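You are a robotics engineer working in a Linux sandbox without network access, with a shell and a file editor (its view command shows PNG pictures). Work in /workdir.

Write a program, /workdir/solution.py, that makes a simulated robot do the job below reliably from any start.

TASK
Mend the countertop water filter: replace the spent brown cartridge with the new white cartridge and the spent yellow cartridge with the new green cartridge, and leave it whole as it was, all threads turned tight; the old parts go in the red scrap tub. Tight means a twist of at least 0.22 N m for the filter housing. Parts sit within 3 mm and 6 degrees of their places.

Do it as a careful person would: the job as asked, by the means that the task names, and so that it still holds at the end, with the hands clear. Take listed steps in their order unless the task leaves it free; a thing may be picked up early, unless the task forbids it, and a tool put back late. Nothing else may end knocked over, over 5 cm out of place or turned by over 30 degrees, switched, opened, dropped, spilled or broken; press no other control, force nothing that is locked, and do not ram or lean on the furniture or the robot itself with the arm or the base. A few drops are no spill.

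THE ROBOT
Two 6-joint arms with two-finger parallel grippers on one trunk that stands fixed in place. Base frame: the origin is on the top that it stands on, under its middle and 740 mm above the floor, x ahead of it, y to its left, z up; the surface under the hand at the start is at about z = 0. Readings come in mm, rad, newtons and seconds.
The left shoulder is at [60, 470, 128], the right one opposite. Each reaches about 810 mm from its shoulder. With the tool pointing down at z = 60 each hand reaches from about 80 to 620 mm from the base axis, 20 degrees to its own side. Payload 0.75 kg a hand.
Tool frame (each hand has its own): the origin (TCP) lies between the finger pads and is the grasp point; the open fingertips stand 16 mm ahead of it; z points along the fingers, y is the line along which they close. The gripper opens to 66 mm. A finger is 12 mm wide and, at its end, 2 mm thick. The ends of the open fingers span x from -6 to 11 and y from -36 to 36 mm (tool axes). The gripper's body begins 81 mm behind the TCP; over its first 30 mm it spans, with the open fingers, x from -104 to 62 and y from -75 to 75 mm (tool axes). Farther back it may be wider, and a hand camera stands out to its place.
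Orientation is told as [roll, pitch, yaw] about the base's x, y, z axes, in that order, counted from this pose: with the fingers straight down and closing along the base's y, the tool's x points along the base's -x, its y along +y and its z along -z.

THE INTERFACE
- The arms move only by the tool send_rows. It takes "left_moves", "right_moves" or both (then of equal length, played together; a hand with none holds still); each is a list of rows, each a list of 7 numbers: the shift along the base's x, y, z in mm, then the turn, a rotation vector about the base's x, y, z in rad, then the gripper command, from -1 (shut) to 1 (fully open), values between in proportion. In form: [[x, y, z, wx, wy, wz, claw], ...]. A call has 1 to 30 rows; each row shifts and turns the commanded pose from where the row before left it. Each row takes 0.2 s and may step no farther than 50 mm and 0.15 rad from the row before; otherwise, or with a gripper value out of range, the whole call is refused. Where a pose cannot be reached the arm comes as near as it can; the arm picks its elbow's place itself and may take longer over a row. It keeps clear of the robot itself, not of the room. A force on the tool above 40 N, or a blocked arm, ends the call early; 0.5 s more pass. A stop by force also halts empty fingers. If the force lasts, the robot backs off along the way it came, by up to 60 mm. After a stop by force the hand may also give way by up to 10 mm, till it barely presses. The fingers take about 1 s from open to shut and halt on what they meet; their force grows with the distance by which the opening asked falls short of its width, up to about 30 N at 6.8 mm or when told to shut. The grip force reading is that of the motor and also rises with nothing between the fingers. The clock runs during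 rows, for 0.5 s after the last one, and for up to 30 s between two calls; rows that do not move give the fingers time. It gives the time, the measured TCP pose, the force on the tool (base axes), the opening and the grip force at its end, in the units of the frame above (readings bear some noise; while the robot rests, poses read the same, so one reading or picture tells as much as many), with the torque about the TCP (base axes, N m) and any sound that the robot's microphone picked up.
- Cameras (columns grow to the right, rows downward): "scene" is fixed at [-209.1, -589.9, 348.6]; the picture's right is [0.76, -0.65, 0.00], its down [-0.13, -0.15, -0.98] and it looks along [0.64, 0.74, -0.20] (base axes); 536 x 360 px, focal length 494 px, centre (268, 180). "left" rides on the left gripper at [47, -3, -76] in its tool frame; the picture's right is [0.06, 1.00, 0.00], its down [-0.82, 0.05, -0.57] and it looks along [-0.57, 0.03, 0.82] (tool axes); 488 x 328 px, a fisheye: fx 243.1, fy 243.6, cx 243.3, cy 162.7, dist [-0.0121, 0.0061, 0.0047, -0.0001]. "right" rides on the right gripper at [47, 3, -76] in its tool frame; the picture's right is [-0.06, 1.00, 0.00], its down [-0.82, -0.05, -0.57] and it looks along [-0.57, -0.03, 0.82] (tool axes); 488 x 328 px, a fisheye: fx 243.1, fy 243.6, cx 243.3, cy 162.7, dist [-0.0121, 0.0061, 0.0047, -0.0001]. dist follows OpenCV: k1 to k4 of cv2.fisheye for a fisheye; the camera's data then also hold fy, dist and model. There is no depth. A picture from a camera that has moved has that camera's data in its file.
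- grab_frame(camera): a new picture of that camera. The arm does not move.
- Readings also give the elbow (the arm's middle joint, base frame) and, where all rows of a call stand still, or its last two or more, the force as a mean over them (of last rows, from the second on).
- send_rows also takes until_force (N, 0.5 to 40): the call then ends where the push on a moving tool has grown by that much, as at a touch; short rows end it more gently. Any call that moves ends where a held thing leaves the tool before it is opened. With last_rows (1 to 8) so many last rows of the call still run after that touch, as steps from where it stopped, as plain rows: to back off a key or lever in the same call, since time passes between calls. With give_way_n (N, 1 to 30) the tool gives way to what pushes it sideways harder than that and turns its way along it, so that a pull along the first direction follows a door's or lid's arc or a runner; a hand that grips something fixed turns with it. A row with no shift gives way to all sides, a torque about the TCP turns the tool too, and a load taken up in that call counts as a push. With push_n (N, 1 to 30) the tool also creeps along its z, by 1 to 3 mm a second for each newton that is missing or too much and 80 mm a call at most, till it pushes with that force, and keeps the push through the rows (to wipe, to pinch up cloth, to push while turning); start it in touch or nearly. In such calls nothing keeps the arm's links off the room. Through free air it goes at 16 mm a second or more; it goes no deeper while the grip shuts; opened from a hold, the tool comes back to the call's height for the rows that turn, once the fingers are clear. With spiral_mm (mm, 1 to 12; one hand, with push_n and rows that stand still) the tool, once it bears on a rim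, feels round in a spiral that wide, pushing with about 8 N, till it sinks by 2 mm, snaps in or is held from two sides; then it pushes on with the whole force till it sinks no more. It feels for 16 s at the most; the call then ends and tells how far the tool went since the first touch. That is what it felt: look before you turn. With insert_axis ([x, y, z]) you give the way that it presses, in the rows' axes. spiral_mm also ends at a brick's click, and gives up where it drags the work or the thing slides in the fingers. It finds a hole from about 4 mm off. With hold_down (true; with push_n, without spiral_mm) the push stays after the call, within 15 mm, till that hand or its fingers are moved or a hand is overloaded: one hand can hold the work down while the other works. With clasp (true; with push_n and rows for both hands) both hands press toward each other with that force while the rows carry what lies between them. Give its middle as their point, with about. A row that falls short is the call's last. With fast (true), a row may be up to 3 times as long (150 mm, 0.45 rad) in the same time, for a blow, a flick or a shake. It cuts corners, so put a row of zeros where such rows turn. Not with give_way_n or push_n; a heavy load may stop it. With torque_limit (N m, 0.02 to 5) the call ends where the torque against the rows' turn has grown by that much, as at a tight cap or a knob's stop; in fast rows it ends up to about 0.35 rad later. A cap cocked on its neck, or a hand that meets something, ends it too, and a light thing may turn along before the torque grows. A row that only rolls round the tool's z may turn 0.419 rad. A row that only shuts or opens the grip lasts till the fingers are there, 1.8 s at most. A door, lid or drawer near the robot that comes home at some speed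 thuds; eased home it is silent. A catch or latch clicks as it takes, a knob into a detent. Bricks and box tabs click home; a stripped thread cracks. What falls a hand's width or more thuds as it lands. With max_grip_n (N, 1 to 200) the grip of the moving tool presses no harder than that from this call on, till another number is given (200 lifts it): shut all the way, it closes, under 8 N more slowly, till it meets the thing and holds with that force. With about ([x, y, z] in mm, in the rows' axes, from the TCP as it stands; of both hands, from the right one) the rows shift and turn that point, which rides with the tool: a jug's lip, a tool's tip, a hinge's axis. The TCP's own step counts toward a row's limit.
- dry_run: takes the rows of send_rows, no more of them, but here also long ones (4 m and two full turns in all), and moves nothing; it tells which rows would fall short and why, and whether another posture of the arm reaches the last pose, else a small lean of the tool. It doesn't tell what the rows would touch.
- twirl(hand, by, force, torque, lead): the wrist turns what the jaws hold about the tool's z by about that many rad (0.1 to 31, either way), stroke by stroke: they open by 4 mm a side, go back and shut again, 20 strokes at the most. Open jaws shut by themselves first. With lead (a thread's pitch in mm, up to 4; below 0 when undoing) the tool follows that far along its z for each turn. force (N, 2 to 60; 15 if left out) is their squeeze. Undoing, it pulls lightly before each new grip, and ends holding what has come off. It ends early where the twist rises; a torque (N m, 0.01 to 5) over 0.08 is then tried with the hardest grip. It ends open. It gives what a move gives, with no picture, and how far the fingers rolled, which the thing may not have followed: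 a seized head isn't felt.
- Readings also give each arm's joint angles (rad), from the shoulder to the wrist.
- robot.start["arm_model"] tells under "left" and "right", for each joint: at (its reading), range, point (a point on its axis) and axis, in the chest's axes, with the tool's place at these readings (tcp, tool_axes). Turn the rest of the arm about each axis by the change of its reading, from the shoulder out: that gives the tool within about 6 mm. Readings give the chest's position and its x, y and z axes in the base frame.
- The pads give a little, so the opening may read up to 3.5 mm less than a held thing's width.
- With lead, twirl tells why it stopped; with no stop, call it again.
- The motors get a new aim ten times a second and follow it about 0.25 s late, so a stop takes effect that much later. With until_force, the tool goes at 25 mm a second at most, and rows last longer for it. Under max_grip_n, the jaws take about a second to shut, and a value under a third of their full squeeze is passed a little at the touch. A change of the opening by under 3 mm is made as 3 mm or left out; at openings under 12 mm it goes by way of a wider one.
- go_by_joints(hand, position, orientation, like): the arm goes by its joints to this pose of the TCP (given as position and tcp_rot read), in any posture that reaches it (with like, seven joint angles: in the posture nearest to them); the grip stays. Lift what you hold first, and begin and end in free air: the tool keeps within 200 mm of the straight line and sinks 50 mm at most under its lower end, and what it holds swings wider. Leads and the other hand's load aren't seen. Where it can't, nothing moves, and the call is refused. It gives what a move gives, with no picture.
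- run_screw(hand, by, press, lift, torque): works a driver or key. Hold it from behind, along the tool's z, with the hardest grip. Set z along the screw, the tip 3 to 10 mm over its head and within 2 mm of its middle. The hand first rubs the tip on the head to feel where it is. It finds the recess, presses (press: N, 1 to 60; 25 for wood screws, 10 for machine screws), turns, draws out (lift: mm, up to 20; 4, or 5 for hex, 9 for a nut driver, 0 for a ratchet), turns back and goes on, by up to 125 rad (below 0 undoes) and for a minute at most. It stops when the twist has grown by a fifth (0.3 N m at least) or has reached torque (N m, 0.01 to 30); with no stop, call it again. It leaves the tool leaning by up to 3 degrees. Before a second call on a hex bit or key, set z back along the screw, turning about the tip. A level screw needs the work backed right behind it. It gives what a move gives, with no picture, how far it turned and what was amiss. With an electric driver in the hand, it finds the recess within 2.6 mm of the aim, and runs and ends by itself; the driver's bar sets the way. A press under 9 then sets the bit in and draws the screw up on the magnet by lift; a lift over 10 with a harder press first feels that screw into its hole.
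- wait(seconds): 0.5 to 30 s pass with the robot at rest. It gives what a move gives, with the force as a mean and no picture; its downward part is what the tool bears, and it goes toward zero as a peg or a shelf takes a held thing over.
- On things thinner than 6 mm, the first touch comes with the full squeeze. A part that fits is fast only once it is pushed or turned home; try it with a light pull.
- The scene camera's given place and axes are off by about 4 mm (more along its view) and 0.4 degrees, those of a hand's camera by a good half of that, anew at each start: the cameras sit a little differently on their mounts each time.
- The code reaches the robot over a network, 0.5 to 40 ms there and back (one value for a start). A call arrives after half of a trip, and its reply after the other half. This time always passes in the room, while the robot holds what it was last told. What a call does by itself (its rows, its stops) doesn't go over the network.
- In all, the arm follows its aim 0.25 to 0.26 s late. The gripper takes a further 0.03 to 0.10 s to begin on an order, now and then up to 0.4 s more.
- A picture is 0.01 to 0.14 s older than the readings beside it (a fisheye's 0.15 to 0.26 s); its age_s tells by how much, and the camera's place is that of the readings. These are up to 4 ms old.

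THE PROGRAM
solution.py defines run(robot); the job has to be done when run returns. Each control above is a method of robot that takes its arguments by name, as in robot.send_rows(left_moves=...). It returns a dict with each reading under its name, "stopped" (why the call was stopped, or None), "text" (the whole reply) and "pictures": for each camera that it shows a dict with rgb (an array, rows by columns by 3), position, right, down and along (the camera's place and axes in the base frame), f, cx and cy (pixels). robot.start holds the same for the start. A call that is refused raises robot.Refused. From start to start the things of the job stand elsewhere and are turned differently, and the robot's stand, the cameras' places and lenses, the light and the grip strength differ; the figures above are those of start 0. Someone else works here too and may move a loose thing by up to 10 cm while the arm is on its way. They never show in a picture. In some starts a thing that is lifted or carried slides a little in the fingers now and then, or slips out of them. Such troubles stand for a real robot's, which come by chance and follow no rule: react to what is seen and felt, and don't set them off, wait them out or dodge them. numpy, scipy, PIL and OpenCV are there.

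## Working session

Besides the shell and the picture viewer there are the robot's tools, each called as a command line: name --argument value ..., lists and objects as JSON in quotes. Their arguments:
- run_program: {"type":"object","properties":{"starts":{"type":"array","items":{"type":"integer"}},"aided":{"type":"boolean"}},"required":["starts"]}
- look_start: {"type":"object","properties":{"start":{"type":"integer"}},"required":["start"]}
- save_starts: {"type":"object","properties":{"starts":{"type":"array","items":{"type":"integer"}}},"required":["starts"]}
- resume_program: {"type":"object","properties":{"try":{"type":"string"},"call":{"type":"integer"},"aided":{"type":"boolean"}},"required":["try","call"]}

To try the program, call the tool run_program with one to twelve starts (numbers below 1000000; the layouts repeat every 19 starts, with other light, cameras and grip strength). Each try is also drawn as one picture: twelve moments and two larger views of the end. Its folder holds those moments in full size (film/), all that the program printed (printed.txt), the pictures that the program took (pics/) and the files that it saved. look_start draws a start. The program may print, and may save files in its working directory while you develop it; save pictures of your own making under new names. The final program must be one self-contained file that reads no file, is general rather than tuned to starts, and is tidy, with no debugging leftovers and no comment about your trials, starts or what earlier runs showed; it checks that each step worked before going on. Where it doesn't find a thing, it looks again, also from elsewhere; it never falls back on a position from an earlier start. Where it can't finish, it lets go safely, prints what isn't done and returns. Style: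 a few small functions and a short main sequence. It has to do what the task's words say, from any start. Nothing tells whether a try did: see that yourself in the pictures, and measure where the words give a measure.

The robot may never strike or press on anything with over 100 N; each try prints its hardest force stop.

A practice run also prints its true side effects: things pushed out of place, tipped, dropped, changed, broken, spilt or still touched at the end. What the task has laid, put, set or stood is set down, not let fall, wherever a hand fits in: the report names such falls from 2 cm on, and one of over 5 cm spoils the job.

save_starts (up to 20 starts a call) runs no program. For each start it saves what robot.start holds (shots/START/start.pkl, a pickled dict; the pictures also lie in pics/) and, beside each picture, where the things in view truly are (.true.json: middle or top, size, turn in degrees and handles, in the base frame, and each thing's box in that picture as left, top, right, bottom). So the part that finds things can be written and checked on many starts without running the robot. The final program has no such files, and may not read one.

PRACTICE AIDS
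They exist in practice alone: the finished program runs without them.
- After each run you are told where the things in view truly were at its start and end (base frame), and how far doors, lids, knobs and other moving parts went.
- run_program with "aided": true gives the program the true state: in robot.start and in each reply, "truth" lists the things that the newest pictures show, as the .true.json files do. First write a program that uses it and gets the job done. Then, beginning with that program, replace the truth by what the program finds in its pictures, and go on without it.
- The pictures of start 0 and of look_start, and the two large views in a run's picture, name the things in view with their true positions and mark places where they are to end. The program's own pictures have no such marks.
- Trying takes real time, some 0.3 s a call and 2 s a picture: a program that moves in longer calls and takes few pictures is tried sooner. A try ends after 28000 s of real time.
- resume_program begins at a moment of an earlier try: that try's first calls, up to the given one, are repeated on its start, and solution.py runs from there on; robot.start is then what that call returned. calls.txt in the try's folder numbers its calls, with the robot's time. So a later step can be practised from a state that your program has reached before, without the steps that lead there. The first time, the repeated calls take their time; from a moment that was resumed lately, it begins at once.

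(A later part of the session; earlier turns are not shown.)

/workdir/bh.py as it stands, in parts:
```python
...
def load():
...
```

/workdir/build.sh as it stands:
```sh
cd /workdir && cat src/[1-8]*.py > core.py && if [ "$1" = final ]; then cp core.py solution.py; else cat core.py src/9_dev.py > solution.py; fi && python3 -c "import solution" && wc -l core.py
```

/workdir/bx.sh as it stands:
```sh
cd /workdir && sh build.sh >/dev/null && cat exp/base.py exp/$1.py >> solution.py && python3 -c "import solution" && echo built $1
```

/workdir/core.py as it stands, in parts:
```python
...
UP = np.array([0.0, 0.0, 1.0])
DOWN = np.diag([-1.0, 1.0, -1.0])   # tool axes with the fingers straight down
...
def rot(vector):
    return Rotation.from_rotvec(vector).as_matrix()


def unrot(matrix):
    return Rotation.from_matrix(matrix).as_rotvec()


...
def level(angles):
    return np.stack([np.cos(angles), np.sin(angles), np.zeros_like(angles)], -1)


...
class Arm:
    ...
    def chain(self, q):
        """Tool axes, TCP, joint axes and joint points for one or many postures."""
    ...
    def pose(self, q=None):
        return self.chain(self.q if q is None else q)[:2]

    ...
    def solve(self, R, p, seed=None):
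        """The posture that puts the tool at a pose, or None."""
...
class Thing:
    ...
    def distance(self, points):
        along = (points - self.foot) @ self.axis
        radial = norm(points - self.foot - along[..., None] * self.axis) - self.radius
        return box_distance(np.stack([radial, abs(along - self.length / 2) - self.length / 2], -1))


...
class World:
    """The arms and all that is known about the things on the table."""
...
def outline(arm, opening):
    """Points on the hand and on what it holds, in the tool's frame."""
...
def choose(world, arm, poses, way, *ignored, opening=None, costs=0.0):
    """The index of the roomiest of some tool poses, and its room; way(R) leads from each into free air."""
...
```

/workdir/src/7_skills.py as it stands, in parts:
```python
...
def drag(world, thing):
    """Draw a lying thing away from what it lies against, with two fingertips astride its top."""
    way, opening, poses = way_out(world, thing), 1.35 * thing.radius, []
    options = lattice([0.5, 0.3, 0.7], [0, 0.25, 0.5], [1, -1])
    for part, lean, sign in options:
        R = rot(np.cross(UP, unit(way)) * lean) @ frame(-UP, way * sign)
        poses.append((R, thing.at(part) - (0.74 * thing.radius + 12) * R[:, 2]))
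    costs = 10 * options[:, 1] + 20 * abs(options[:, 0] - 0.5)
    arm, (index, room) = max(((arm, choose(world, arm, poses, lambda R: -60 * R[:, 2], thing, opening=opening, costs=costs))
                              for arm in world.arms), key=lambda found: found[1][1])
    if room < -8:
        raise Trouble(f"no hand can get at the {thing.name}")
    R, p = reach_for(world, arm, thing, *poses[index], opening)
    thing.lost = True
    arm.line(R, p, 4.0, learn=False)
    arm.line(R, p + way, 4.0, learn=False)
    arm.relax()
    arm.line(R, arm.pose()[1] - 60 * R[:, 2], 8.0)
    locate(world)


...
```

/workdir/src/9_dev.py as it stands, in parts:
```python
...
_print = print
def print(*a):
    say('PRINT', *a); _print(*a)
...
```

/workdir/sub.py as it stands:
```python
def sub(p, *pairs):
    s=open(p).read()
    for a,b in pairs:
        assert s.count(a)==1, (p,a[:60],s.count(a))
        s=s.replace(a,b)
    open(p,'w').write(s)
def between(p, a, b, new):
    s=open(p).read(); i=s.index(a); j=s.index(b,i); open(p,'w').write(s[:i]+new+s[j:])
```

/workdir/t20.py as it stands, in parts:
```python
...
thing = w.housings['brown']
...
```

```bash
cd /workdir && n=$(grep -n '>> drag' runs/021_start7/trace.txt | head -1 | cut -d: -f1); sed -n "$n,+110p" runs/021_start7/trace.txt | grep -v ' roll \| grip \|choose' | cut -c1-250
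```

```text
[86 t=276] >> drag housing of the brown cartridge
[87 t=283]        swing l 1 p [258.5 421.8 297.1] tip z 297.1  F [4.3, -2.1, 4.5] T [-0.08, -0.1, 0.12] j6 0.22 gap 53.4 
[91 t=292]        swing r 2 p [ 98.7  -2.9 190.8] tip z 190.8  F [0.8, -12.0, -3.0] T [-0.13, 0.08, -0.09] j6 -0.04 gap 36.1 
[92 t=294]        line r 1 p [101.7  -2.7 118.5] tip z 118.5 miss [1.1 0.9 2.3] 0.2 F [0.0, 0.4, 3.1] T [-0.17, 0.03, 0.08] j6 0.01 gap 36.1 
[94 t=295]     see housing of the brown cartridge 0.81 lying 20 [119.6  53.6  27. ]
[94 t=295]     track housing of the brown cartridge est [119.8  -2.4  27. ] tilt 90.0 err [2.8 1.6 0. ] truetilt 90
[95 t=297]        line r 1 p [102.1  -3.3  95. ] tip z 95.0 miss [-0.4 -0.8  0.1] 0.4 F [-0.1, 0.0, 2.9] T [-0.03, -0.03, 0.15] j6 0.05 gap 36.1 
[95 t=297]        settle r 0 p [102.1  -3.3  95. ] tip z 95.0 miss [-0.4 -0.8  0.1] 0.4 F [-0.1, 0.0, 2.9] T [-0.03, -0.03, 0.15] j6 0.05 gap 36.1 
[96 t=300]        line r 1 p [110.   -2.2  57.6] tip z 57.6 miss [-1.9  0.3 -0.4] 0.2 F [-0.4, -0.3, 5.2] T [-0.15, 0.08, 0.03] j6 0.05 gap 36.1 
[97 t=301]    ! send_rows None right hand out of reach, approached as far as the arm can: row 4 (row 4: the arm would meet the robot's body; short by 3.0 mm and 0.0 rad)
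[97 t=301] PRINT Mishap: the right arm was stopped: out of reach
[97 t=301] >> recover 
[97 t=301] >> let_go right
[100 t=306]        line r 1 p [ 89.7  -0.3 118.1] tip z 118.1 miss [-2.9  1.6  0.3] 0.3 F [0.8, 0.3, -6.1] T [0.13, 0.11, -0.03] j6 0.05 gap 55.9 
[100 t=306] >> search housing of the brown cartridge
[102 t=308]        line r 1 p [ 90.5  -1.5 147. ] tip z 147.0 miss [ 0.8 -1.2 -4.6] 0.7 F [-0.7, 1.2, -4.7] T [0.18, -0.05, -0.04] j6 0.03 gap 55.9 
[103 t=313]        swing r 1 p [114.1 -43.2 251.9] tip z 251.9  F [0.5, 0.6, -5.4] T [0.15, -0.09, 0.12] j6 1.41 gap 55.9 
[121 t=326]     see housing of the brown cartridge 0.29 standing 170 [ 175.2 -110.8   38. ]
[121 t=326]     see housing of the brown cartridge 0.62 lying 170 [114.8  53.7  27. ]
[121 t=326]     find_loose housing of the brown cartridge 6 170 True None est [118.4  -2.2  27. ] tilt 90.0 err [5.4 2.8 0. ] truetilt 90
[121 t=326] >> close_housing left brown
[121 t=326] >> put_on left housing of the brown cartridge brown
[121 t=326] >> drag housing of the brown cartridge
[124 t=340]        swing r 2 p [120.5  21.8 145. ] tip z 145.0  F [0.0, -5.8, 0.3] T [0.06, -0.05, 0.12] j6 -0.22 gap 36.1 
[125 t=342]        line r 1 p [116.7  19.5 120. ] tip z 120.0 miss [-0.2 -0.7  1. ] 0.1 F [0.4, 1.5, 3.7] T [-0.11, -0.04, 0.14] j6 -0.22 gap 36.1 
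[127 t=343]     see housing of the brown cartridge 0.80 lying 20 [112.5  52.1  27. ]
[127 t=343]     track housing of the brown cartridge est [120.2  -3.3  27. ] tilt 90.0 err [7.2 1.7 0. ] truetilt 90
[128 t=344]        line r 1 p [116.6  18.1  95.1] tip z 95.1 miss [-0.6 -0.8 -1.9] 0.3 F [0.4, 0.7, 2.1] T [-0.13, 0.04, -0.13] j6 -0.29 gap 36.1 
[128 t=344]        settle r 0 p [116.6  18.1  95.1] tip z 95.1 miss [-0.6 -0.8 -1.9] 0.3 F [0.4, 0.7, 2.1] T [-0.13, 0.04, -0.13] j6 -0.29 gap 36.1 
[129 t=347]        line r 1 p [116.9  20.5  61.4] tip z 61.4 miss [-0.3  1.6  2.4] 0.1 F [0.0, -0.2, 3.2] T [-0.17, 0.03, -0.16] j6 -0.30 gap 36.1 
[130 t=350]        line r 1 p [84.5 20.6 66. ] tip z 66.0 miss [2.2 4.  7. ] 1.0 F [2.3, 10.3, 3.0] T [-0.14, -0.02, 0.12] j6 -0.23 gap 36.1 
[132 t=354]        line r 1 p [ 83.4  18.2 121.5] tip z 121.5 miss [-0.1 -2.4 -4.5] 0.7 F [0.7, 1.4, -4.6] T [0.14, 0.03, 0.04] j6 -0.22 gap 36.1 
[132 t=354] >> search housing of the brown cartridge
[133 t=355]        line r 1 p [ 83.8  18.3 143.6] tip z 143.6 miss [ 0.4  0.1 -1.5] 0.1 F [0.0, 1.9, -4.9] T [0.13, 0.04, -0.02] j6 -0.22 gap 36.1 
[134 t=360]        swing r 1 p [115.4 -42.5 253.6] tip z 253.6  F [0.2, 0.4, -3.6] T [0.16, -0.09, 0.12] j6 1.39 gap 36.1 
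[152 t=373]     see housing of the brown cartridge 0.28 standing 170 [175.3 -23.7  38. ]
[152 t=373]     see housing of the brown cartridge 0.57 lying 170 [106.6  53.8  27. ]
[152 t=373]     find_loose housing of the brown cartridge 6 170 True None est [109.2  -2.1  27. ] tilt 90.0 err [3.2 2.9 0. ] truetilt 90
[152 t=373] >> drag housing of the brown cartridge
[154 t=386]        swing r 2 p [108.7  20.8 144.8] tip z 144.8  F [0.7, -3.4, 1.4] T [-0.12, -0.05, 0.16] j6 -0.18 gap 36.1 
[155 t=388]        line r 1 p [108.7  20.9 121.5] tip z 121.5 miss [0.5 0.7 2.5] 0.2 F [-0.1, 2.0, 3.2] T [-0.17, -0.05, 0.06] j6 -0.18 gap 36.1 
[157 t=389]     see housing of the brown cartridge 0.80 lying 20 [108.   52.5  27. ]
[157 t=389]     track housing of the brown cartridge est [109.3  -3.5  27. ] tilt 90.0 err [3.3 1.5 0. ] truetilt 90
[158 t=390]        line r 1 p [108.5  18.9  98.1] tip z 98.1 miss [-0.3  0.   1.1] 0.4 F [0.3, 0.5, 4.1] T [-0.14, -0.01, 0.14] j6 -0.17 gap 36.1 
[158 t=390]        settle r 0 p [108.5  18.9  98.1] tip z 98.1 miss [-0.3  0.   1.1] 0.4 F [0.3, 0.5, 4.1] T [-0.14, -0.01, 0.14] j6 -0.17 gap 36.1 
[159 t=393]        line r 1 p [106.4  19.4  59.8] tip z 59.8 miss [-2.4  0.6  0.8] 0.4 F [1.4, 2.4, 4.0] T [-0.14, 0.02, 0.03] j6 -0.16 gap 36.1 
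[160 t=395]        line r 1 p [97.  19.4 59.2] tip z 59.2 miss [3.2 1.3 0.2] 0.3 F [2.7, 1.8, 5.9] T [-0.16, -0.15, 0.18] j6 -0.14 gap 36.1 
[162 t=399]        line r 1 p [ 98.1  19.1 115. ] tip z 115.0 miss [ 1.2 -0.4 -4.2] 0.6 F [0.3, 1.8, -4.6] T [0.11, -0.07, -0.12] j6 -0.14 gap 36.1 
[162 t=399] >> search housing of the brown cartridge
[163 t=400]        line r 1 p [ 98.1  18.2 143.6] tip z 143.6 miss [-0.1 -0.8 -1.4] 0.1 F [-0.3, -0.4, -4.6] T [0.1, -0.08, -0.02] j6 -0.14 gap 36.1 
```

```bash
cd /workdir && cat > exp/e5.py <<'EOF'
import re
def _run(robot):
    w = World(robot); rnd = np.random.default_rng(1); out = []
    for k in range(140):
        arm = w.arms[k % 2]; R0, p0 = arm.pose(); sg = 1 if k % 2 == 0 else -1
        az = sg * rnd.uniform(-0.7, 1.3); z = rnd.uniform(20, 200)
        R = rot(rnd.uniform(0, 0.6) * level(rnd.uniform(0, 2 * np.pi))) @ rot(UP * rnd.uniform(-2, 2) ) @ DOWN
        a = level(az) * 220 + UP * z
        if arm.solve(R, a) is None or abs(arm.solve(R, a)[5]) > 2.4: continue
        rows = [[*(a - p0), *unrot(R @ R0.T), 1]] + [[*(-level(az) * 7), 0, 0, 0, 1]] * 29
        r = robot.dry_run(**{arm.side + '_moves': rows})
        out.append((arm.side, R, a, az, r['text']))
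    pickle.dump(out, open('dry.pkl', 'wb')); _print(len(out), out[0][-1][:600])
EOF
sh bx.sh e5
```

```text
built e5
```

run_program --starts '[7]' --aided true

```text
start 7: the program ran to its end; ended at 1 s after 87 calls; force stops 0; side effects: none; picture: runs/022_start7/film.png
truly, at the start (base frame, mm): red seal middle [200.0, 15.0, 40.0], turned -90.0 degrees; white cartridge middle [189.0, 258.0, 48.0], turned 174.0 degrees; red seal middle [200.0, -70.0, 40.0], turned -90.0 degrees; black cartridge middle [200.0, -70.0, 86.0], turned -90.0 degrees; red seal middle [200.0, -155.0, 40.0], turned -90.0 degrees; green cartridge middle [94.0, 132.0, 48.0], turned 170.0 degrees; filter housing middle [200.0, 15.0, 98.0], turned -90.0 degrees; filter housing middle [200.0, -70.0, 98.0], turned -90.0 degrees; filter housing middle [200.0, -155.0, 98.0], turned -90.0 degrees; filter spout middle [200.0, -265.0, 125.0], turned -90.0 degrees; spent brown cartridge middle [200.0, 15.0, 86.0], turned -90.0 degrees; spent yellow cartridge middle [200.0, -155.0, 86.0], turned -90.0 degrees; red scrap tub top [303.0, 225.0, 4.0], turned -89.0 degrees; seal board middle [340.0, -240.0, 13.0], turned -90.0 degrees; filter base middle [200.0, -91.0, 30.0], turned -90.0 degrees; leaflet middle [504.0, 39.0, 133.0], turned -90.0 degrees
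truly, at the end (base frame, mm): red seal middle [200.0, 15.0, 40.0], turned -90.0 degrees; white cartridge middle [189.0, 258.0, 48.0], turned 174.0 degrees; red seal middle [200.0, -70.0, 40.0], turned -90.0 degrees; black cartridge middle [200.0, -70.0, 86.0], turned -90.0 degrees; red seal middle [200.0, -155.0, 40.0], turned -90.0 degrees; green cartridge middle [94.0, 132.0, 48.0], turned 170.0 degrees; filter housing middle [200.0, 15.0, 98.0], turned -90.0 degrees; filter housing middle [200.0, -70.0, 98.0], turned -90.0 degrees; filter housing middle [200.0, -155.0, 98.0], turned -90.0 degrees; filter spout middle [200.0, -265.0, 125.0], turned -90.0 degrees; spent brown cartridge middle [200.0, 15.0, 86.0], turned -90.0 degrees; spent yellow cartridge middle [200.0, -155.0, 86.0], turned -90.0 degrees; red scrap tub top [303.0, 225.0, 4.0], turned -89.0 degrees; seal board middle [340.0, -240.0, 13.0], turned -90.0 degrees; filter base middle [200.0, -91.0, 30.0], turned -90.0 degrees; leaflet middle [504.0, 39.0, 133.0], turned -90.0 degrees
87 left hand would fall short: row 30 (row 30: the arm would meet the robot's body; short by 9.0 mm and 0.0 rad; no clear posture reaches the last pose from here; it does with the tool turned by [-0.384, 0.349, 0.017] rad about the base axes)
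calls 87 time 0 cpu 1
```

```bash
cd /workdir && cat > t21.py <<'EOF'
import pickle, re, numpy as np
np.set_printoptions(precision=1, suppress=True, linewidth=200)
from core import *
st, L, SN = pickle.load(open('runs/022_start7/log.pkl','rb'))
class Rb: start = st; Refused = Exception
w = World(Rb()); D = pickle.load(open('runs/022_start7/dry.pkl','rb'))
res=[]
for side,R,a,az,text in D:
    arm = w.arms[side=='right']
    m = re.findall(r'row (\d+): ([^;]*); short by ([\d.]+) mm', text)
    if not m: continue
    row, why, short = m[0]; row=int(row)
    if 'body' not in why or row==1: print(side, row, why); continue
    p = a - level(az)*(7*(row-1) - min(float(short),7))
    q = arm.solve(R,p)
    if q is None: continue
    j = arm.chain(q)[3]
    md = lambda P: w.mast.distance(P)+20
    fore = md(np.linspace(j[2], j[4], 30)).min(); hand = md(p - np.outer([0,40,81,120,160,200,arm.hand], R[:,2]))
    pts = outline(arm,66)@R.T+p
    res.append((p, R, fore, hand))
    print(side[0], p, 'fore %.0f'%fore, hand, 'body %.0f'%w.mast.distance(pts).min(), 'fix %.0f'%min(f.distance(pts).min() for f in w.fixtures[1:3]), 'q3 %.2f'%q[3])
print(arm.hand)
pickle.dump(res,open('res.pkl','wb'))
EOF
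python3 t21.py | head -80
```

```text
l [ 22.8   7.6 191.1] fore 120 [ 54.2  66.9  80.2  93.  106.3 119.6 119.5] body -11 fix 63 q3 -0.02
l [ 57.4  59.9 116.9] fore 106 [ 84.7  88.2  92.4  96.7 101.4 106.4 106.4] body -2 fix 6 q3 -0.19
r [ 83.2 -17.5  44.1] fore 173 [111.3  99.5 107.  127.7 150.1 172.6 172.5] body 9 fix 5 q3 0.27
r [ 24.9 -23.2 117.4] fore 132 [ 37.5  55.5  74.8  93.5 112.8 132.1 132. ] body -10 fix -3 q3 0.15
l [102.1  35.2  40.9] fore 77 [130.8 100.   80.8  78.8  77.7  76.7  76.7] body -2 fix -18 q3 -0.39
l [ 24.2  16.  173.5] fore 181 [ 51.3  76.9 103.6 129.  155.2 181.5 181.3] body -3 fix 40 q3 0.36
r [ 48.4 -16.  112. ] fore 191 [ 52.6  79.9 108.5 135.6 163.5 191.4 191.2] body -1 fix 1 q3 0.47
l [ 46.4  36.5 161.7] fore 119 [ 74.8  83.   91.9 100.7 109.8 119.1 119.1] body 1 fix 33 q3 -0.11
r [ 56.7  33.8 173.9] fore 85 [86.2 81.1 78.3 78.  80.2 84.8 84.7] body -15 fix 37 q3 -0.46
r [113.9  15.6  58.7] fore 92 [127.7 102.5  92.   91.9  92.   92.4  92.4] body -6 fix -13 q3 -0.42
l [ 58.1 -24.5 106.8] fore 175 [ 64.1  78.1 100.2 123.7 149.1 175.3 175.1] body 9 fix -6 q3 0.44
r [ 74.8  57.  141.2] fore 59 [101.9  92.3  82.8  74.2  66.1  58.9  58.9] body -13 fix 23 q3 -0.55
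l [47.2 33.7 64.2] fore 176 [ 76.6  72.4  93.3 119.9 147.9 176.2 176.1] body 10 fix -8 q3 0.43
l [72.9 59.3 52.1] fore 122 [111.6  91.1  89.4  98.6 109.9 122.4 122.4] body -4 fix -10 q3 0.00
right 1 the arm would meet the other arm
r [ 58.    1.  117.9] fore 132 [ 60.7  74.7  89.3 103.4 117.9 132.5 132.4] body -14 fix -8 q3 -0.00
l [104.2 -19.6  33.2] fore 117 [134.3 108.2  95.5 100.8 109.  117.2 117.2] body -8 fix -12 q3 -0.17
r [79.9 -2.8 39.8] fore 146 [111.1  91.6  92.1 109.  127.5 146.1 146. ] body -5 fix -1 q3 0.13
r [ 63.5 -67.9 127.5] fore 49 [96.9 87.2 77.2 67.8 58.1 48.6 48.6] body -13 fix 19 q3 -0.45
l [20.7 58.4 92.3] fore 71 [63.3 60.  60.7 62.8 66.2 70.8 70.8] body -12 fix 5 q3 -0.13
r [ 54.7 -52.8  53.8] fore 158 [ 96.   85.6  97.2 116.5 137.1 158.2 158. ] body 8 fix -5 q3 0.27
l [ 51.8   4.2 195.4] fore 89 [82.5 83.2 84.4 85.7 87.3 89.3 89.2] body -8 fix 65 q3 -0.37
right 3 the arm would meet the other arm
l [47.9 51.  84.8] fore 186 [ 74.4  87.8 112.5 136.5 161.3 186.2 186. ] body 13 fix -7 q3 0.39
r [ 74.3 -23.6  23. ] fore 129 [122.4  96.1  85.5  96.5 112.8 129.  128.9] body -4 fix -19 q3 -0.08
l [35.  35.7 99.7] fore 91 [51.1 54.2 62.1 70.9 80.7 91.1 91.1] body -16 fix -0 q3 -0.06
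right 1 the arm would meet the other arm
l [ 27.5  35.6 133.5] fore 74 [51.8 55.8 60.2 64.6 69.4 74.3 74.3] body -11 fix 3 q3 -0.21
r [ 64.8 -12.7  86.9] fore 170 [ 71.3  79.9 102.9 124.9 147.5 170.1 170. ] body 3 fix -7 q3 0.27
r [ 84.9 -49.   26.1] fore 112 [132.1 104.6  89.9  94.6 103.1 112.  112. ] body -8 fix -14 q3 -0.11
l [ 45.6 -22.8  84.8] fore 103 [ 58.5  54.4  66.3  78.1  90.4 103.  102.9] body -16 fix -6 q3 -0.04
right 1 the arm would meet the other arm
l [93.2 52.5 26.1] fore 112 [138.7 111.6  96.7  99.7 106.1 112.5 112.5] body -7 fix -15 q3 -0.31
r [65.8 -4.7 23.6] fore 114 [116.   85.7  71.3  82.6  98.5 114.5 114.4] body -17 fix -21 q3 0.06
r [131.6  85.6  36.7] fore 70 [174.2 144.8 122.3 112.8 106.9 101.4 101.5] body 22 fix 3 q3 -0.59
l [96.4 22.7 36.6] fore 117 [126.6 100.9  89.8  97.1 106.8 117.  116.9] body -8 fix -13 q3 -0.40
r [ 64.7 -84.  161.6] fore 67 [117.6 107.   96.3  86.3  76.2  66.6  66.6] body -4 fix 46 q3 -0.42
l [ 93.1 -36.4  24.3] fore 132 [135.4 111.6 101.6 109.7 123.2 136.8 136.7] body -5 fix -4 q3 -0.01
r [ 11.4 -28.8  82.9] fore 149 [ 42.1  50.8  75.3  99.2 123.9 148.8 148.6] body -6 fix -4 q3 0.28
l [ 23.7  -3.5 119.1] fore 115 [ 29.2  43.5  60.9  78.2  96.4 114.8 114.6] body -15 fix -4 q3 -0.03
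l [ 30.6  -4.8 123.7] fore 186 [ 37.4  67.   97.5 126.6 156.5 186.4 186.2] body -1 fix 9 q3 0.50
r [ 34.4 -48.  154.3] fore 121 [ 70.3  79.7  89.9 100.  110.5 121.2 121.2] body -6 fix 27 q3 -0.07
r [ 52.7 -18.9 106.2] fore 180 [ 57.2  79.6 105.2 129.7 154.8 180.  179.9] body 2 fix -8 q3 0.34
l [ 29.7  -4.3 184.3] fore 180 [ 57.9  82.  106.9 130.7 155.2 179.7 179.6] body 1 fix 52 q3 0.30
r [ 76.  -55.3  48.9] fore 140 [113.7  95.3  95.1 108.2 123.4 139.8 139.7] body -16 fix -5 q3 0.08
l [ 27.9   1.7 141.6] fore 131 [ 40.9  58.8  77.2  94.7 112.7 130.6 130.5] body -12 fix 15 q3 0.10
r [147.2 -23.   42.1] fore 83 [165.6 133.4 107.4  95.4  88.6  82.6  82.7] body 13 fix -10 q3 -0.54
l [ 40.7  10.5 135.1] fore 119 [ 51.6  63.7  77.5  91.5 106.3 121.4 121.3] body -18 fix 3 q3 -0.01
right 1 the arm would meet the other arm
l [25.  74.9 50.6] fore 88 [97.9 69.7 60.9 64.4 74.3 88.4 88.3] body -12 fix -7 q3 0.10
l [66.2 51.7 99.2] fore 107 [ 85.1  85.8  91.3  96.5 101.9 107.3 107.3] body -3 fix -1 q3 -0.27
l [62.3 -9.3 95.7] fore 79 [65.7 61.7 66.2 70.6 75.1 79.7 79.7] body -8 fix -6 q3 -0.26
r [ 56.   -1.3 119.7] fore 161 [ 59.4  75.1  95.1 115.9 138.3 161.3 161.2] body -6 fix -10 q3 0.01
l [62.  56.7 91. ] fore 120 [ 86.2  83.8  91.   99.3 109.  119.6 119.5] body -3 fix -1 q3 -0.04
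r [ 63.4 -56.6 193.6] fore 84 [108.5 103.4  98.2  93.4  88.5  83.7  83.7] body 1 fix 59 q3 -0.41
r [ 13.7 -27.8 182.7] fore 122 [ 50.5  63.6  78.   92.2 107.2 122.4 122.3] body -10 fix 56 q3 0.05
l [40.7 76.9 95.5] fore 119 [ 87.7  87.2  92.3  99.5 108.7 119.3 119.2] body 1 fix 1 q3 0.03
r [ 65.8 -76.6  23.6] fore 140 [134.3 112.5 104.5 113.1 126.3 140.5 140.4] body -7 fix -4 q3 0.11
l [ 41.    1.1 178.9] fore 130 [ 66.3  78.9  91.9 104.4 117.3 130.3 130.2] body -8 fix 50 q3 -0.05
r [ 25.6 -58.7 177.2] fore 125 [ 78.   86.4  95.6 104.8 114.5 124.5 124.5] body 1 fix 50 q3 -0.08
l [104.9  15.1  24.6] fore 124 [140.  113.6  99.2 103.5 113.8 124.1 124. ] body 6 fix -13 q3 -0.11
l [62.9  2.6 78.8] fore 190 [ 72.6  80.5 107.4 134.5 162.4 190.3 190.1] body 21 fix -6 q3 0.48
right 1 the arm would meet the other arm
l [ 20.4   5.  176.9] fore 126 [ 46.6  62.5  78.7  94.1 110.  125.8 125.7] body -15 fix 50 q3 0.03
right 1 the arm would meet the other arm
r [ 13.8 -34.3 193.9] fore 195 [ 57.6  84.7 112.7 139.6 167.1 194.8 194.6] body 2 fix 60 q3 0.18
l [ 31.2  63.8 155.9] fore 115 [ 80.4  85.9  92.5  99.5 107.2 115.4 115.4] body -2 fix 28 q3 -0.09
r [ 40.9   9.8 150.6] fore 72 [57.  59.8 62.8 65.8 69.  72.3 72.2] body -5 fix 17 q3 -0.29
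l [60.2 24.4 86.3] fore 75 [70.4 54.8 58.1 65.8 76.7 89.7 89.6] body -14 fix -1 q3 -0.22
right 1 the arm would meet the other arm
right 1 the arm would meet the other arm
r [ 33.7 -17.5 110.4] fore 111 [ 39.5  53.2  67.7  81.8  96.3 110.8 110.7] body -16 fix -13 q3 0.01
l [ 29.9  -8.  127.9] fore 135 [ 38.7  55.5  74.9  94.3 114.6 135.1 135. ] body -10 fix -6 q3 0.12
r [ 42.5 -56.8  59.1] fore 163 [ 88.   83.6 100.6 120.7 141.7 163.1 162.9] body -2 fix -4 q3 0.26
r [114.9  -5.   41.1] fore 102 [136.8 109.3  94.   95.3  98.5 101.7 101.7] body 0 fix -12 q3 -0.36
l [24.8 76.1 86.2] fore 119 [ 82.1  80.   85.8  94.6 105.9 119.  118.9] body -15 fix -4 q3 0.11
l [ 20.3  12.8 167.5] fore 183 [ 44.8  71.9 102.  131.4 161.9 192.5 192.3] body -4 fix 26 q3 0.46
r [ 38.9 -44.4  63.9] fore 115 [ 76.4  63.6  75.6  88.4 101.8 115.3 115.2] body -18 fix 5 q3 -0.08
l [ 21.8  -2.7 149.6] fore 111 [ 38.1  52.5  67.5  81.8  96.5 111.2 111.1] body -15 fix 22 q3 0.00
right 1 the arm would meet the other arm
```

```bash
cd /workdir && python3 - <<'EOF'
from sub import *
sub('src/7_skills.py', ("1.35 * thing.radius, []","1.7 * thing.radius, []"), ("(0.74 * thing.radius + 12)","(0.53 * thing.radius + 11)"),
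 ("choose(world, arm, poses, lambda R: -60 * R[:, 2], thing, opening=opening, costs=costs))", "choose(world, arm, poses, lambda R: way, thing, opening=opening, costs=costs))"),
 ("[0, 0.25, 0.5], [1, -1])", "[0, 0.15, 0.3, 0.45], [1, -1])"))
EOF
sh build.sh; python3 t20.py | tail -5; sh bx.sh e4
```

```text
1493 core.py
-40 [False, True]
-45 [False, True]
right [[ 0.1 -1.   0. ]
 [-1.  -0.1  0. ]
 [ 0.   0.  -1. ]] [121.8  19.5  52.3]
built e4
```

resume_program --try "018_start7" --call 99 --aided true

```text
start 7: the program ran to its end; ended at 936 s after 474 calls; force stops 0; side effects: none; picture: runs/023_start7/film.png
truly, at the start (base frame, mm): red seal middle [200.0, 15.0, 40.0], turned -90.0 degrees; white cartridge middle [189.0, 258.0, 48.0], turned 174.0 degrees; red seal middle [200.0, -70.0, 40.0], turned -90.0 degrees; black cartridge middle [200.0, -70.0, 86.0], turned -90.0 degrees; red seal middle [200.0, -155.0, 40.0], turned -90.0 degrees; green cartridge middle [94.0, 132.0, 48.0], turned 170.0 degrees; filter housing middle [200.0, 15.0, 98.0], turned -90.0 degrees; filter housing middle [200.0, -70.0, 98.0], turned -90.0 degrees; filter housing middle [200.0, -155.0, 98.0], turned -90.0 degrees; filter spout middle [200.0, -265.0, 125.0], turned -90.0 degrees; spent brown cartridge middle [200.0, 15.0, 86.0], turned -90.0 degrees; spent yellow cartridge middle [200.0, -155.0, 86.0], turned -90.0 degrees; red scrap tub top [303.0, 225.0, 4.0], turned -89.0 degrees; seal board middle [340.0, -240.0, 13.0], turned -90.0 degrees; filter base middle [200.0, -91.0, 30.0], turned -90.0 degrees; leaflet middle [504.0, 39.0, 133.0], turned -90.0 degrees
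truly, at the end (base frame, mm): red seal middle [200.0, 15.0, 40.0], turned -90.0 degrees; white cartridge middle [199.0, 15.0, 86.0], turned 174.0 degrees; red seal middle [200.0, -70.0, 40.0], turned -90.0 degrees; black cartridge middle [200.0, -70.0, 86.0], turned -90.0 degrees; red seal middle [200.0, -155.0, 40.0], turned -90.0 degrees; green cartridge middle [201.0, -155.0, 86.0], turned 143.0 degrees; filter housing middle [200.0, 15.0, 98.0], turned -149.0 degrees; filter housing middle [200.0, -70.0, 98.0], turned -90.0 degrees; filter housing middle [200.0, -155.0, 98.0], turned 179.0 degrees; filter spout middle [200.0, -264.0, 125.0], turned -90.0 degrees; spent brown cartridge middle [278.0, 232.0, 21.0], turned -3.0 degrees; spent yellow cartridge middle [322.0, 225.0, 20.0], turned -2.0 degrees; red scrap tub top [304.0, 225.0, 4.0], turned -89.0 degrees; red scrap tub middle [304.0, 225.0, 20.0], turned -89.0 degrees; seal board middle [340.0, -240.0, 13.0], turned -90.0 degrees; filter base middle [200.0, -91.0, 30.0], turned -90.0 degrees
Mishap: the housing of the brown cartridge isn't where it was
calls 474 time 935.6 cpu 39
```

```bash
cd /workdir && n=$(grep -n '>> drag' runs/023_start7/trace.txt | head -1 | cut -d: -f1); sed -n "$n,+170p" runs/023_start7/trace.txt | grep -v ' roll \| grip \|choose\| swing\| line\|settle\| see ' | cut -c1-200 | head -70
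```

```text
[108 t=316] >> drag housing of the brown cartridge
[115 t=344]     track housing of the brown cartridge est [105.3 -44.7  27. ] tilt 90.0 err [3.3 1.3 0. ] truetilt 90
[119 t=352]    ! send_rows stopped in row 2 (right hand): the held thing left the tool; the commanded pose is now the measured one stopped in row 2 (right hand): the held thing left the tool; the comm
[120 t=354] >> search housing of the brown cartridge
[141 t=376]     find_loose housing of the brown cartridge 6 170 True None est [ 85.3 -42.9  27. ] tilt 90.0 err [1.3 2.1 0. ] truetilt 90
[141 t=376] >> pick right housing of the brown cartridge
[147 t=392]     track housing of the brown cartridge est [ 86.9 -38.3  27. ] tilt 90.0 err [2.9 6.7 0. ] truetilt 90
[158 t=404]     hold housing of the brown cartridge 0.60 [-78.2  -0.2  65.1] 53.7 gap 52.4 est [ 86.7 -40.3  60.1] tilt 88.3 err [3.7 8.7 0.1] truetilt 87
[158 t=404] >> park right left
[164 t=418]     hold housing of the brown cartridge 0.56 [-75.9   0.4  63.7] 54.0 gap 52.4 est [ 77.5 -80.1  99.4] tilt 4.1 err [ 1.5  0.9 -5.6] truetilt 4
[170 t=426]        lower r 5 p [ 79.3 -85.3  92.7] tip z -5.9  F [-0.1, -0.3, 8.6] T [-0.33, -0.05, 0.09] j6 -0.97 gap 52.4 -5.907772016868208
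[170 t=426] >> let_go right
[175 t=431]     track housing of the brown cartridge est [ 82.3 -79.2  56. ] tilt 0.0 err [ 1.3 -0.2  0. ] truetilt 0
[175 t=431] >> pick left housing of the brown cartridge
[183 t=459]     track housing of the brown cartridge est [ 84.6 -76.9  56. ] tilt 0.0 err [3.6 2.1 0. ] truetilt 0
[194 t=471]     hold housing of the brown cartridge 0.71 [-0.8 -0.6 99.2] 0.0 gap 52.4 est [ 84.1 -78.8  96.7] tilt 0.6 err [5.1 2.2 0.7] truetilt 1
[199 t=479]     hold housing of the brown cartridge 0.75 [ 0.2 -1.2 99.5] -0.4 gap 52.4 est [202.8  18.  199.1] tilt 0.4 err [4.8 2.  0.1] truetilt 1
[199 t=479]     align 1 True filter [206.1 -68.4] -0.2 fit 215/0.96 err [6.1 1.6]
[203 t=484]     hold housing of the brown cartridge 0.79 [-0.1 -1.  98.5] -0.3 gap 52.4 est [204.7  13.9 127.2] tilt 0.8 err [4.7 1.9 1.2] truetilt 2
[203 t=484]     align 1 True filter [205.4 -68.4] -0.2 fit 172/0.95 err [5.4 1.6]
[210 t=492]        lower l 2 p [204.3  17.3 150.4] tip z 51.9  F [3.4, -6.6, 13.4] T [0.59, 0.04, 0.01] j6 1.25 gap 52.4 0.9363521177136391
[211 t=494]    ! send_rows stopped in row 3 (left hand): the torque grew by the amount asked; the commanded pose is now the measured one stopped in row 3 (left hand): the torque grew by the amount ask
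[211 t=494]     on_thread True [204.7  15.8  51.3] 0.16 est [204.7  13.9 127.2] tilt 0.8 err [ 4.7 -1.1 20.2] truetilt 0
[229 t=538]    ! send_rows stopped in row 21 (left hand): the torque grew by the amount asked; the commanded pose is now the measured one stopped in row 21 (left hand): the torque grew by the amount a
[229 t=538]     screw_down 19.37
[230 t=539]     tighten 0.004 0.44 52.7
[231 t=540]     tighten 0.042 0.52 52.7
[232 t=540]     tighten 0.033 0.64 52.4
[232 t=540] >> let_go left
[237 t=545]     align 1 True filter [205.8 -68.4] -0.2 fit 131/0.99 err [5.8 1.6]
[237 t=545] >> open_housing right yellow
[243 t=559]     align 1 True filter [203.9 -68. ] -0.2 fit 194/0.91 err [3.9 2. ]
[245 t=562] >> take_off right housing of the yellow cartridge
[263 t=603]     hold housing of the yellow cartridge 0.69 [  5.4  -0.  102.7] -2.0 gap 52.9 est [ 204.4 -151.8  198.1] tilt 0.6 err [ 4.4  2.2 -7.9] truetilt 1
[263 t=603] >> park right
[269 t=623]     hold housing of the yellow cartridge 0.66 [  4.9  -0.3 101.8] -1.7 gap 52.9 est [  44.4 -157.2   97.9] tilt 0.4 err [ 1.4  1.8 -7.1] truetilt 1
[274 t=629]        lower r 4 p [  49.8 -155.4   94.8] tip z -7.1  F [0.2, 1.5, 14.2] T [-0.44, 0.23, 0.03] j6 2.12 gap 52.9 -7.117496850473543
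[274 t=629] >> let_go right
```

View /workdir/runs/023_start7/film.png

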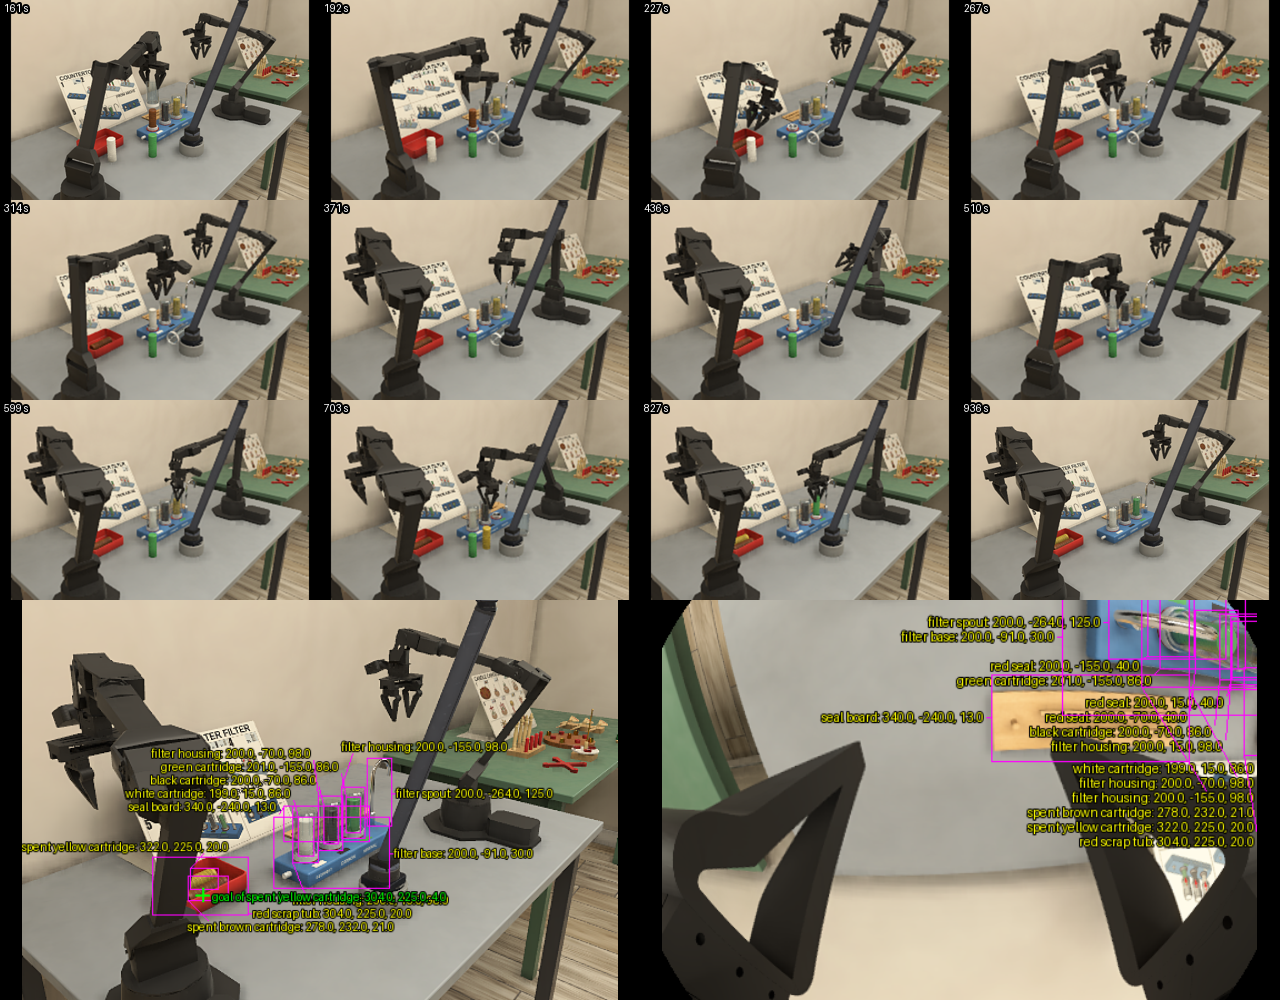

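```bash
cd /workdir && sh build.sh
```

```text
1493 core.py
```

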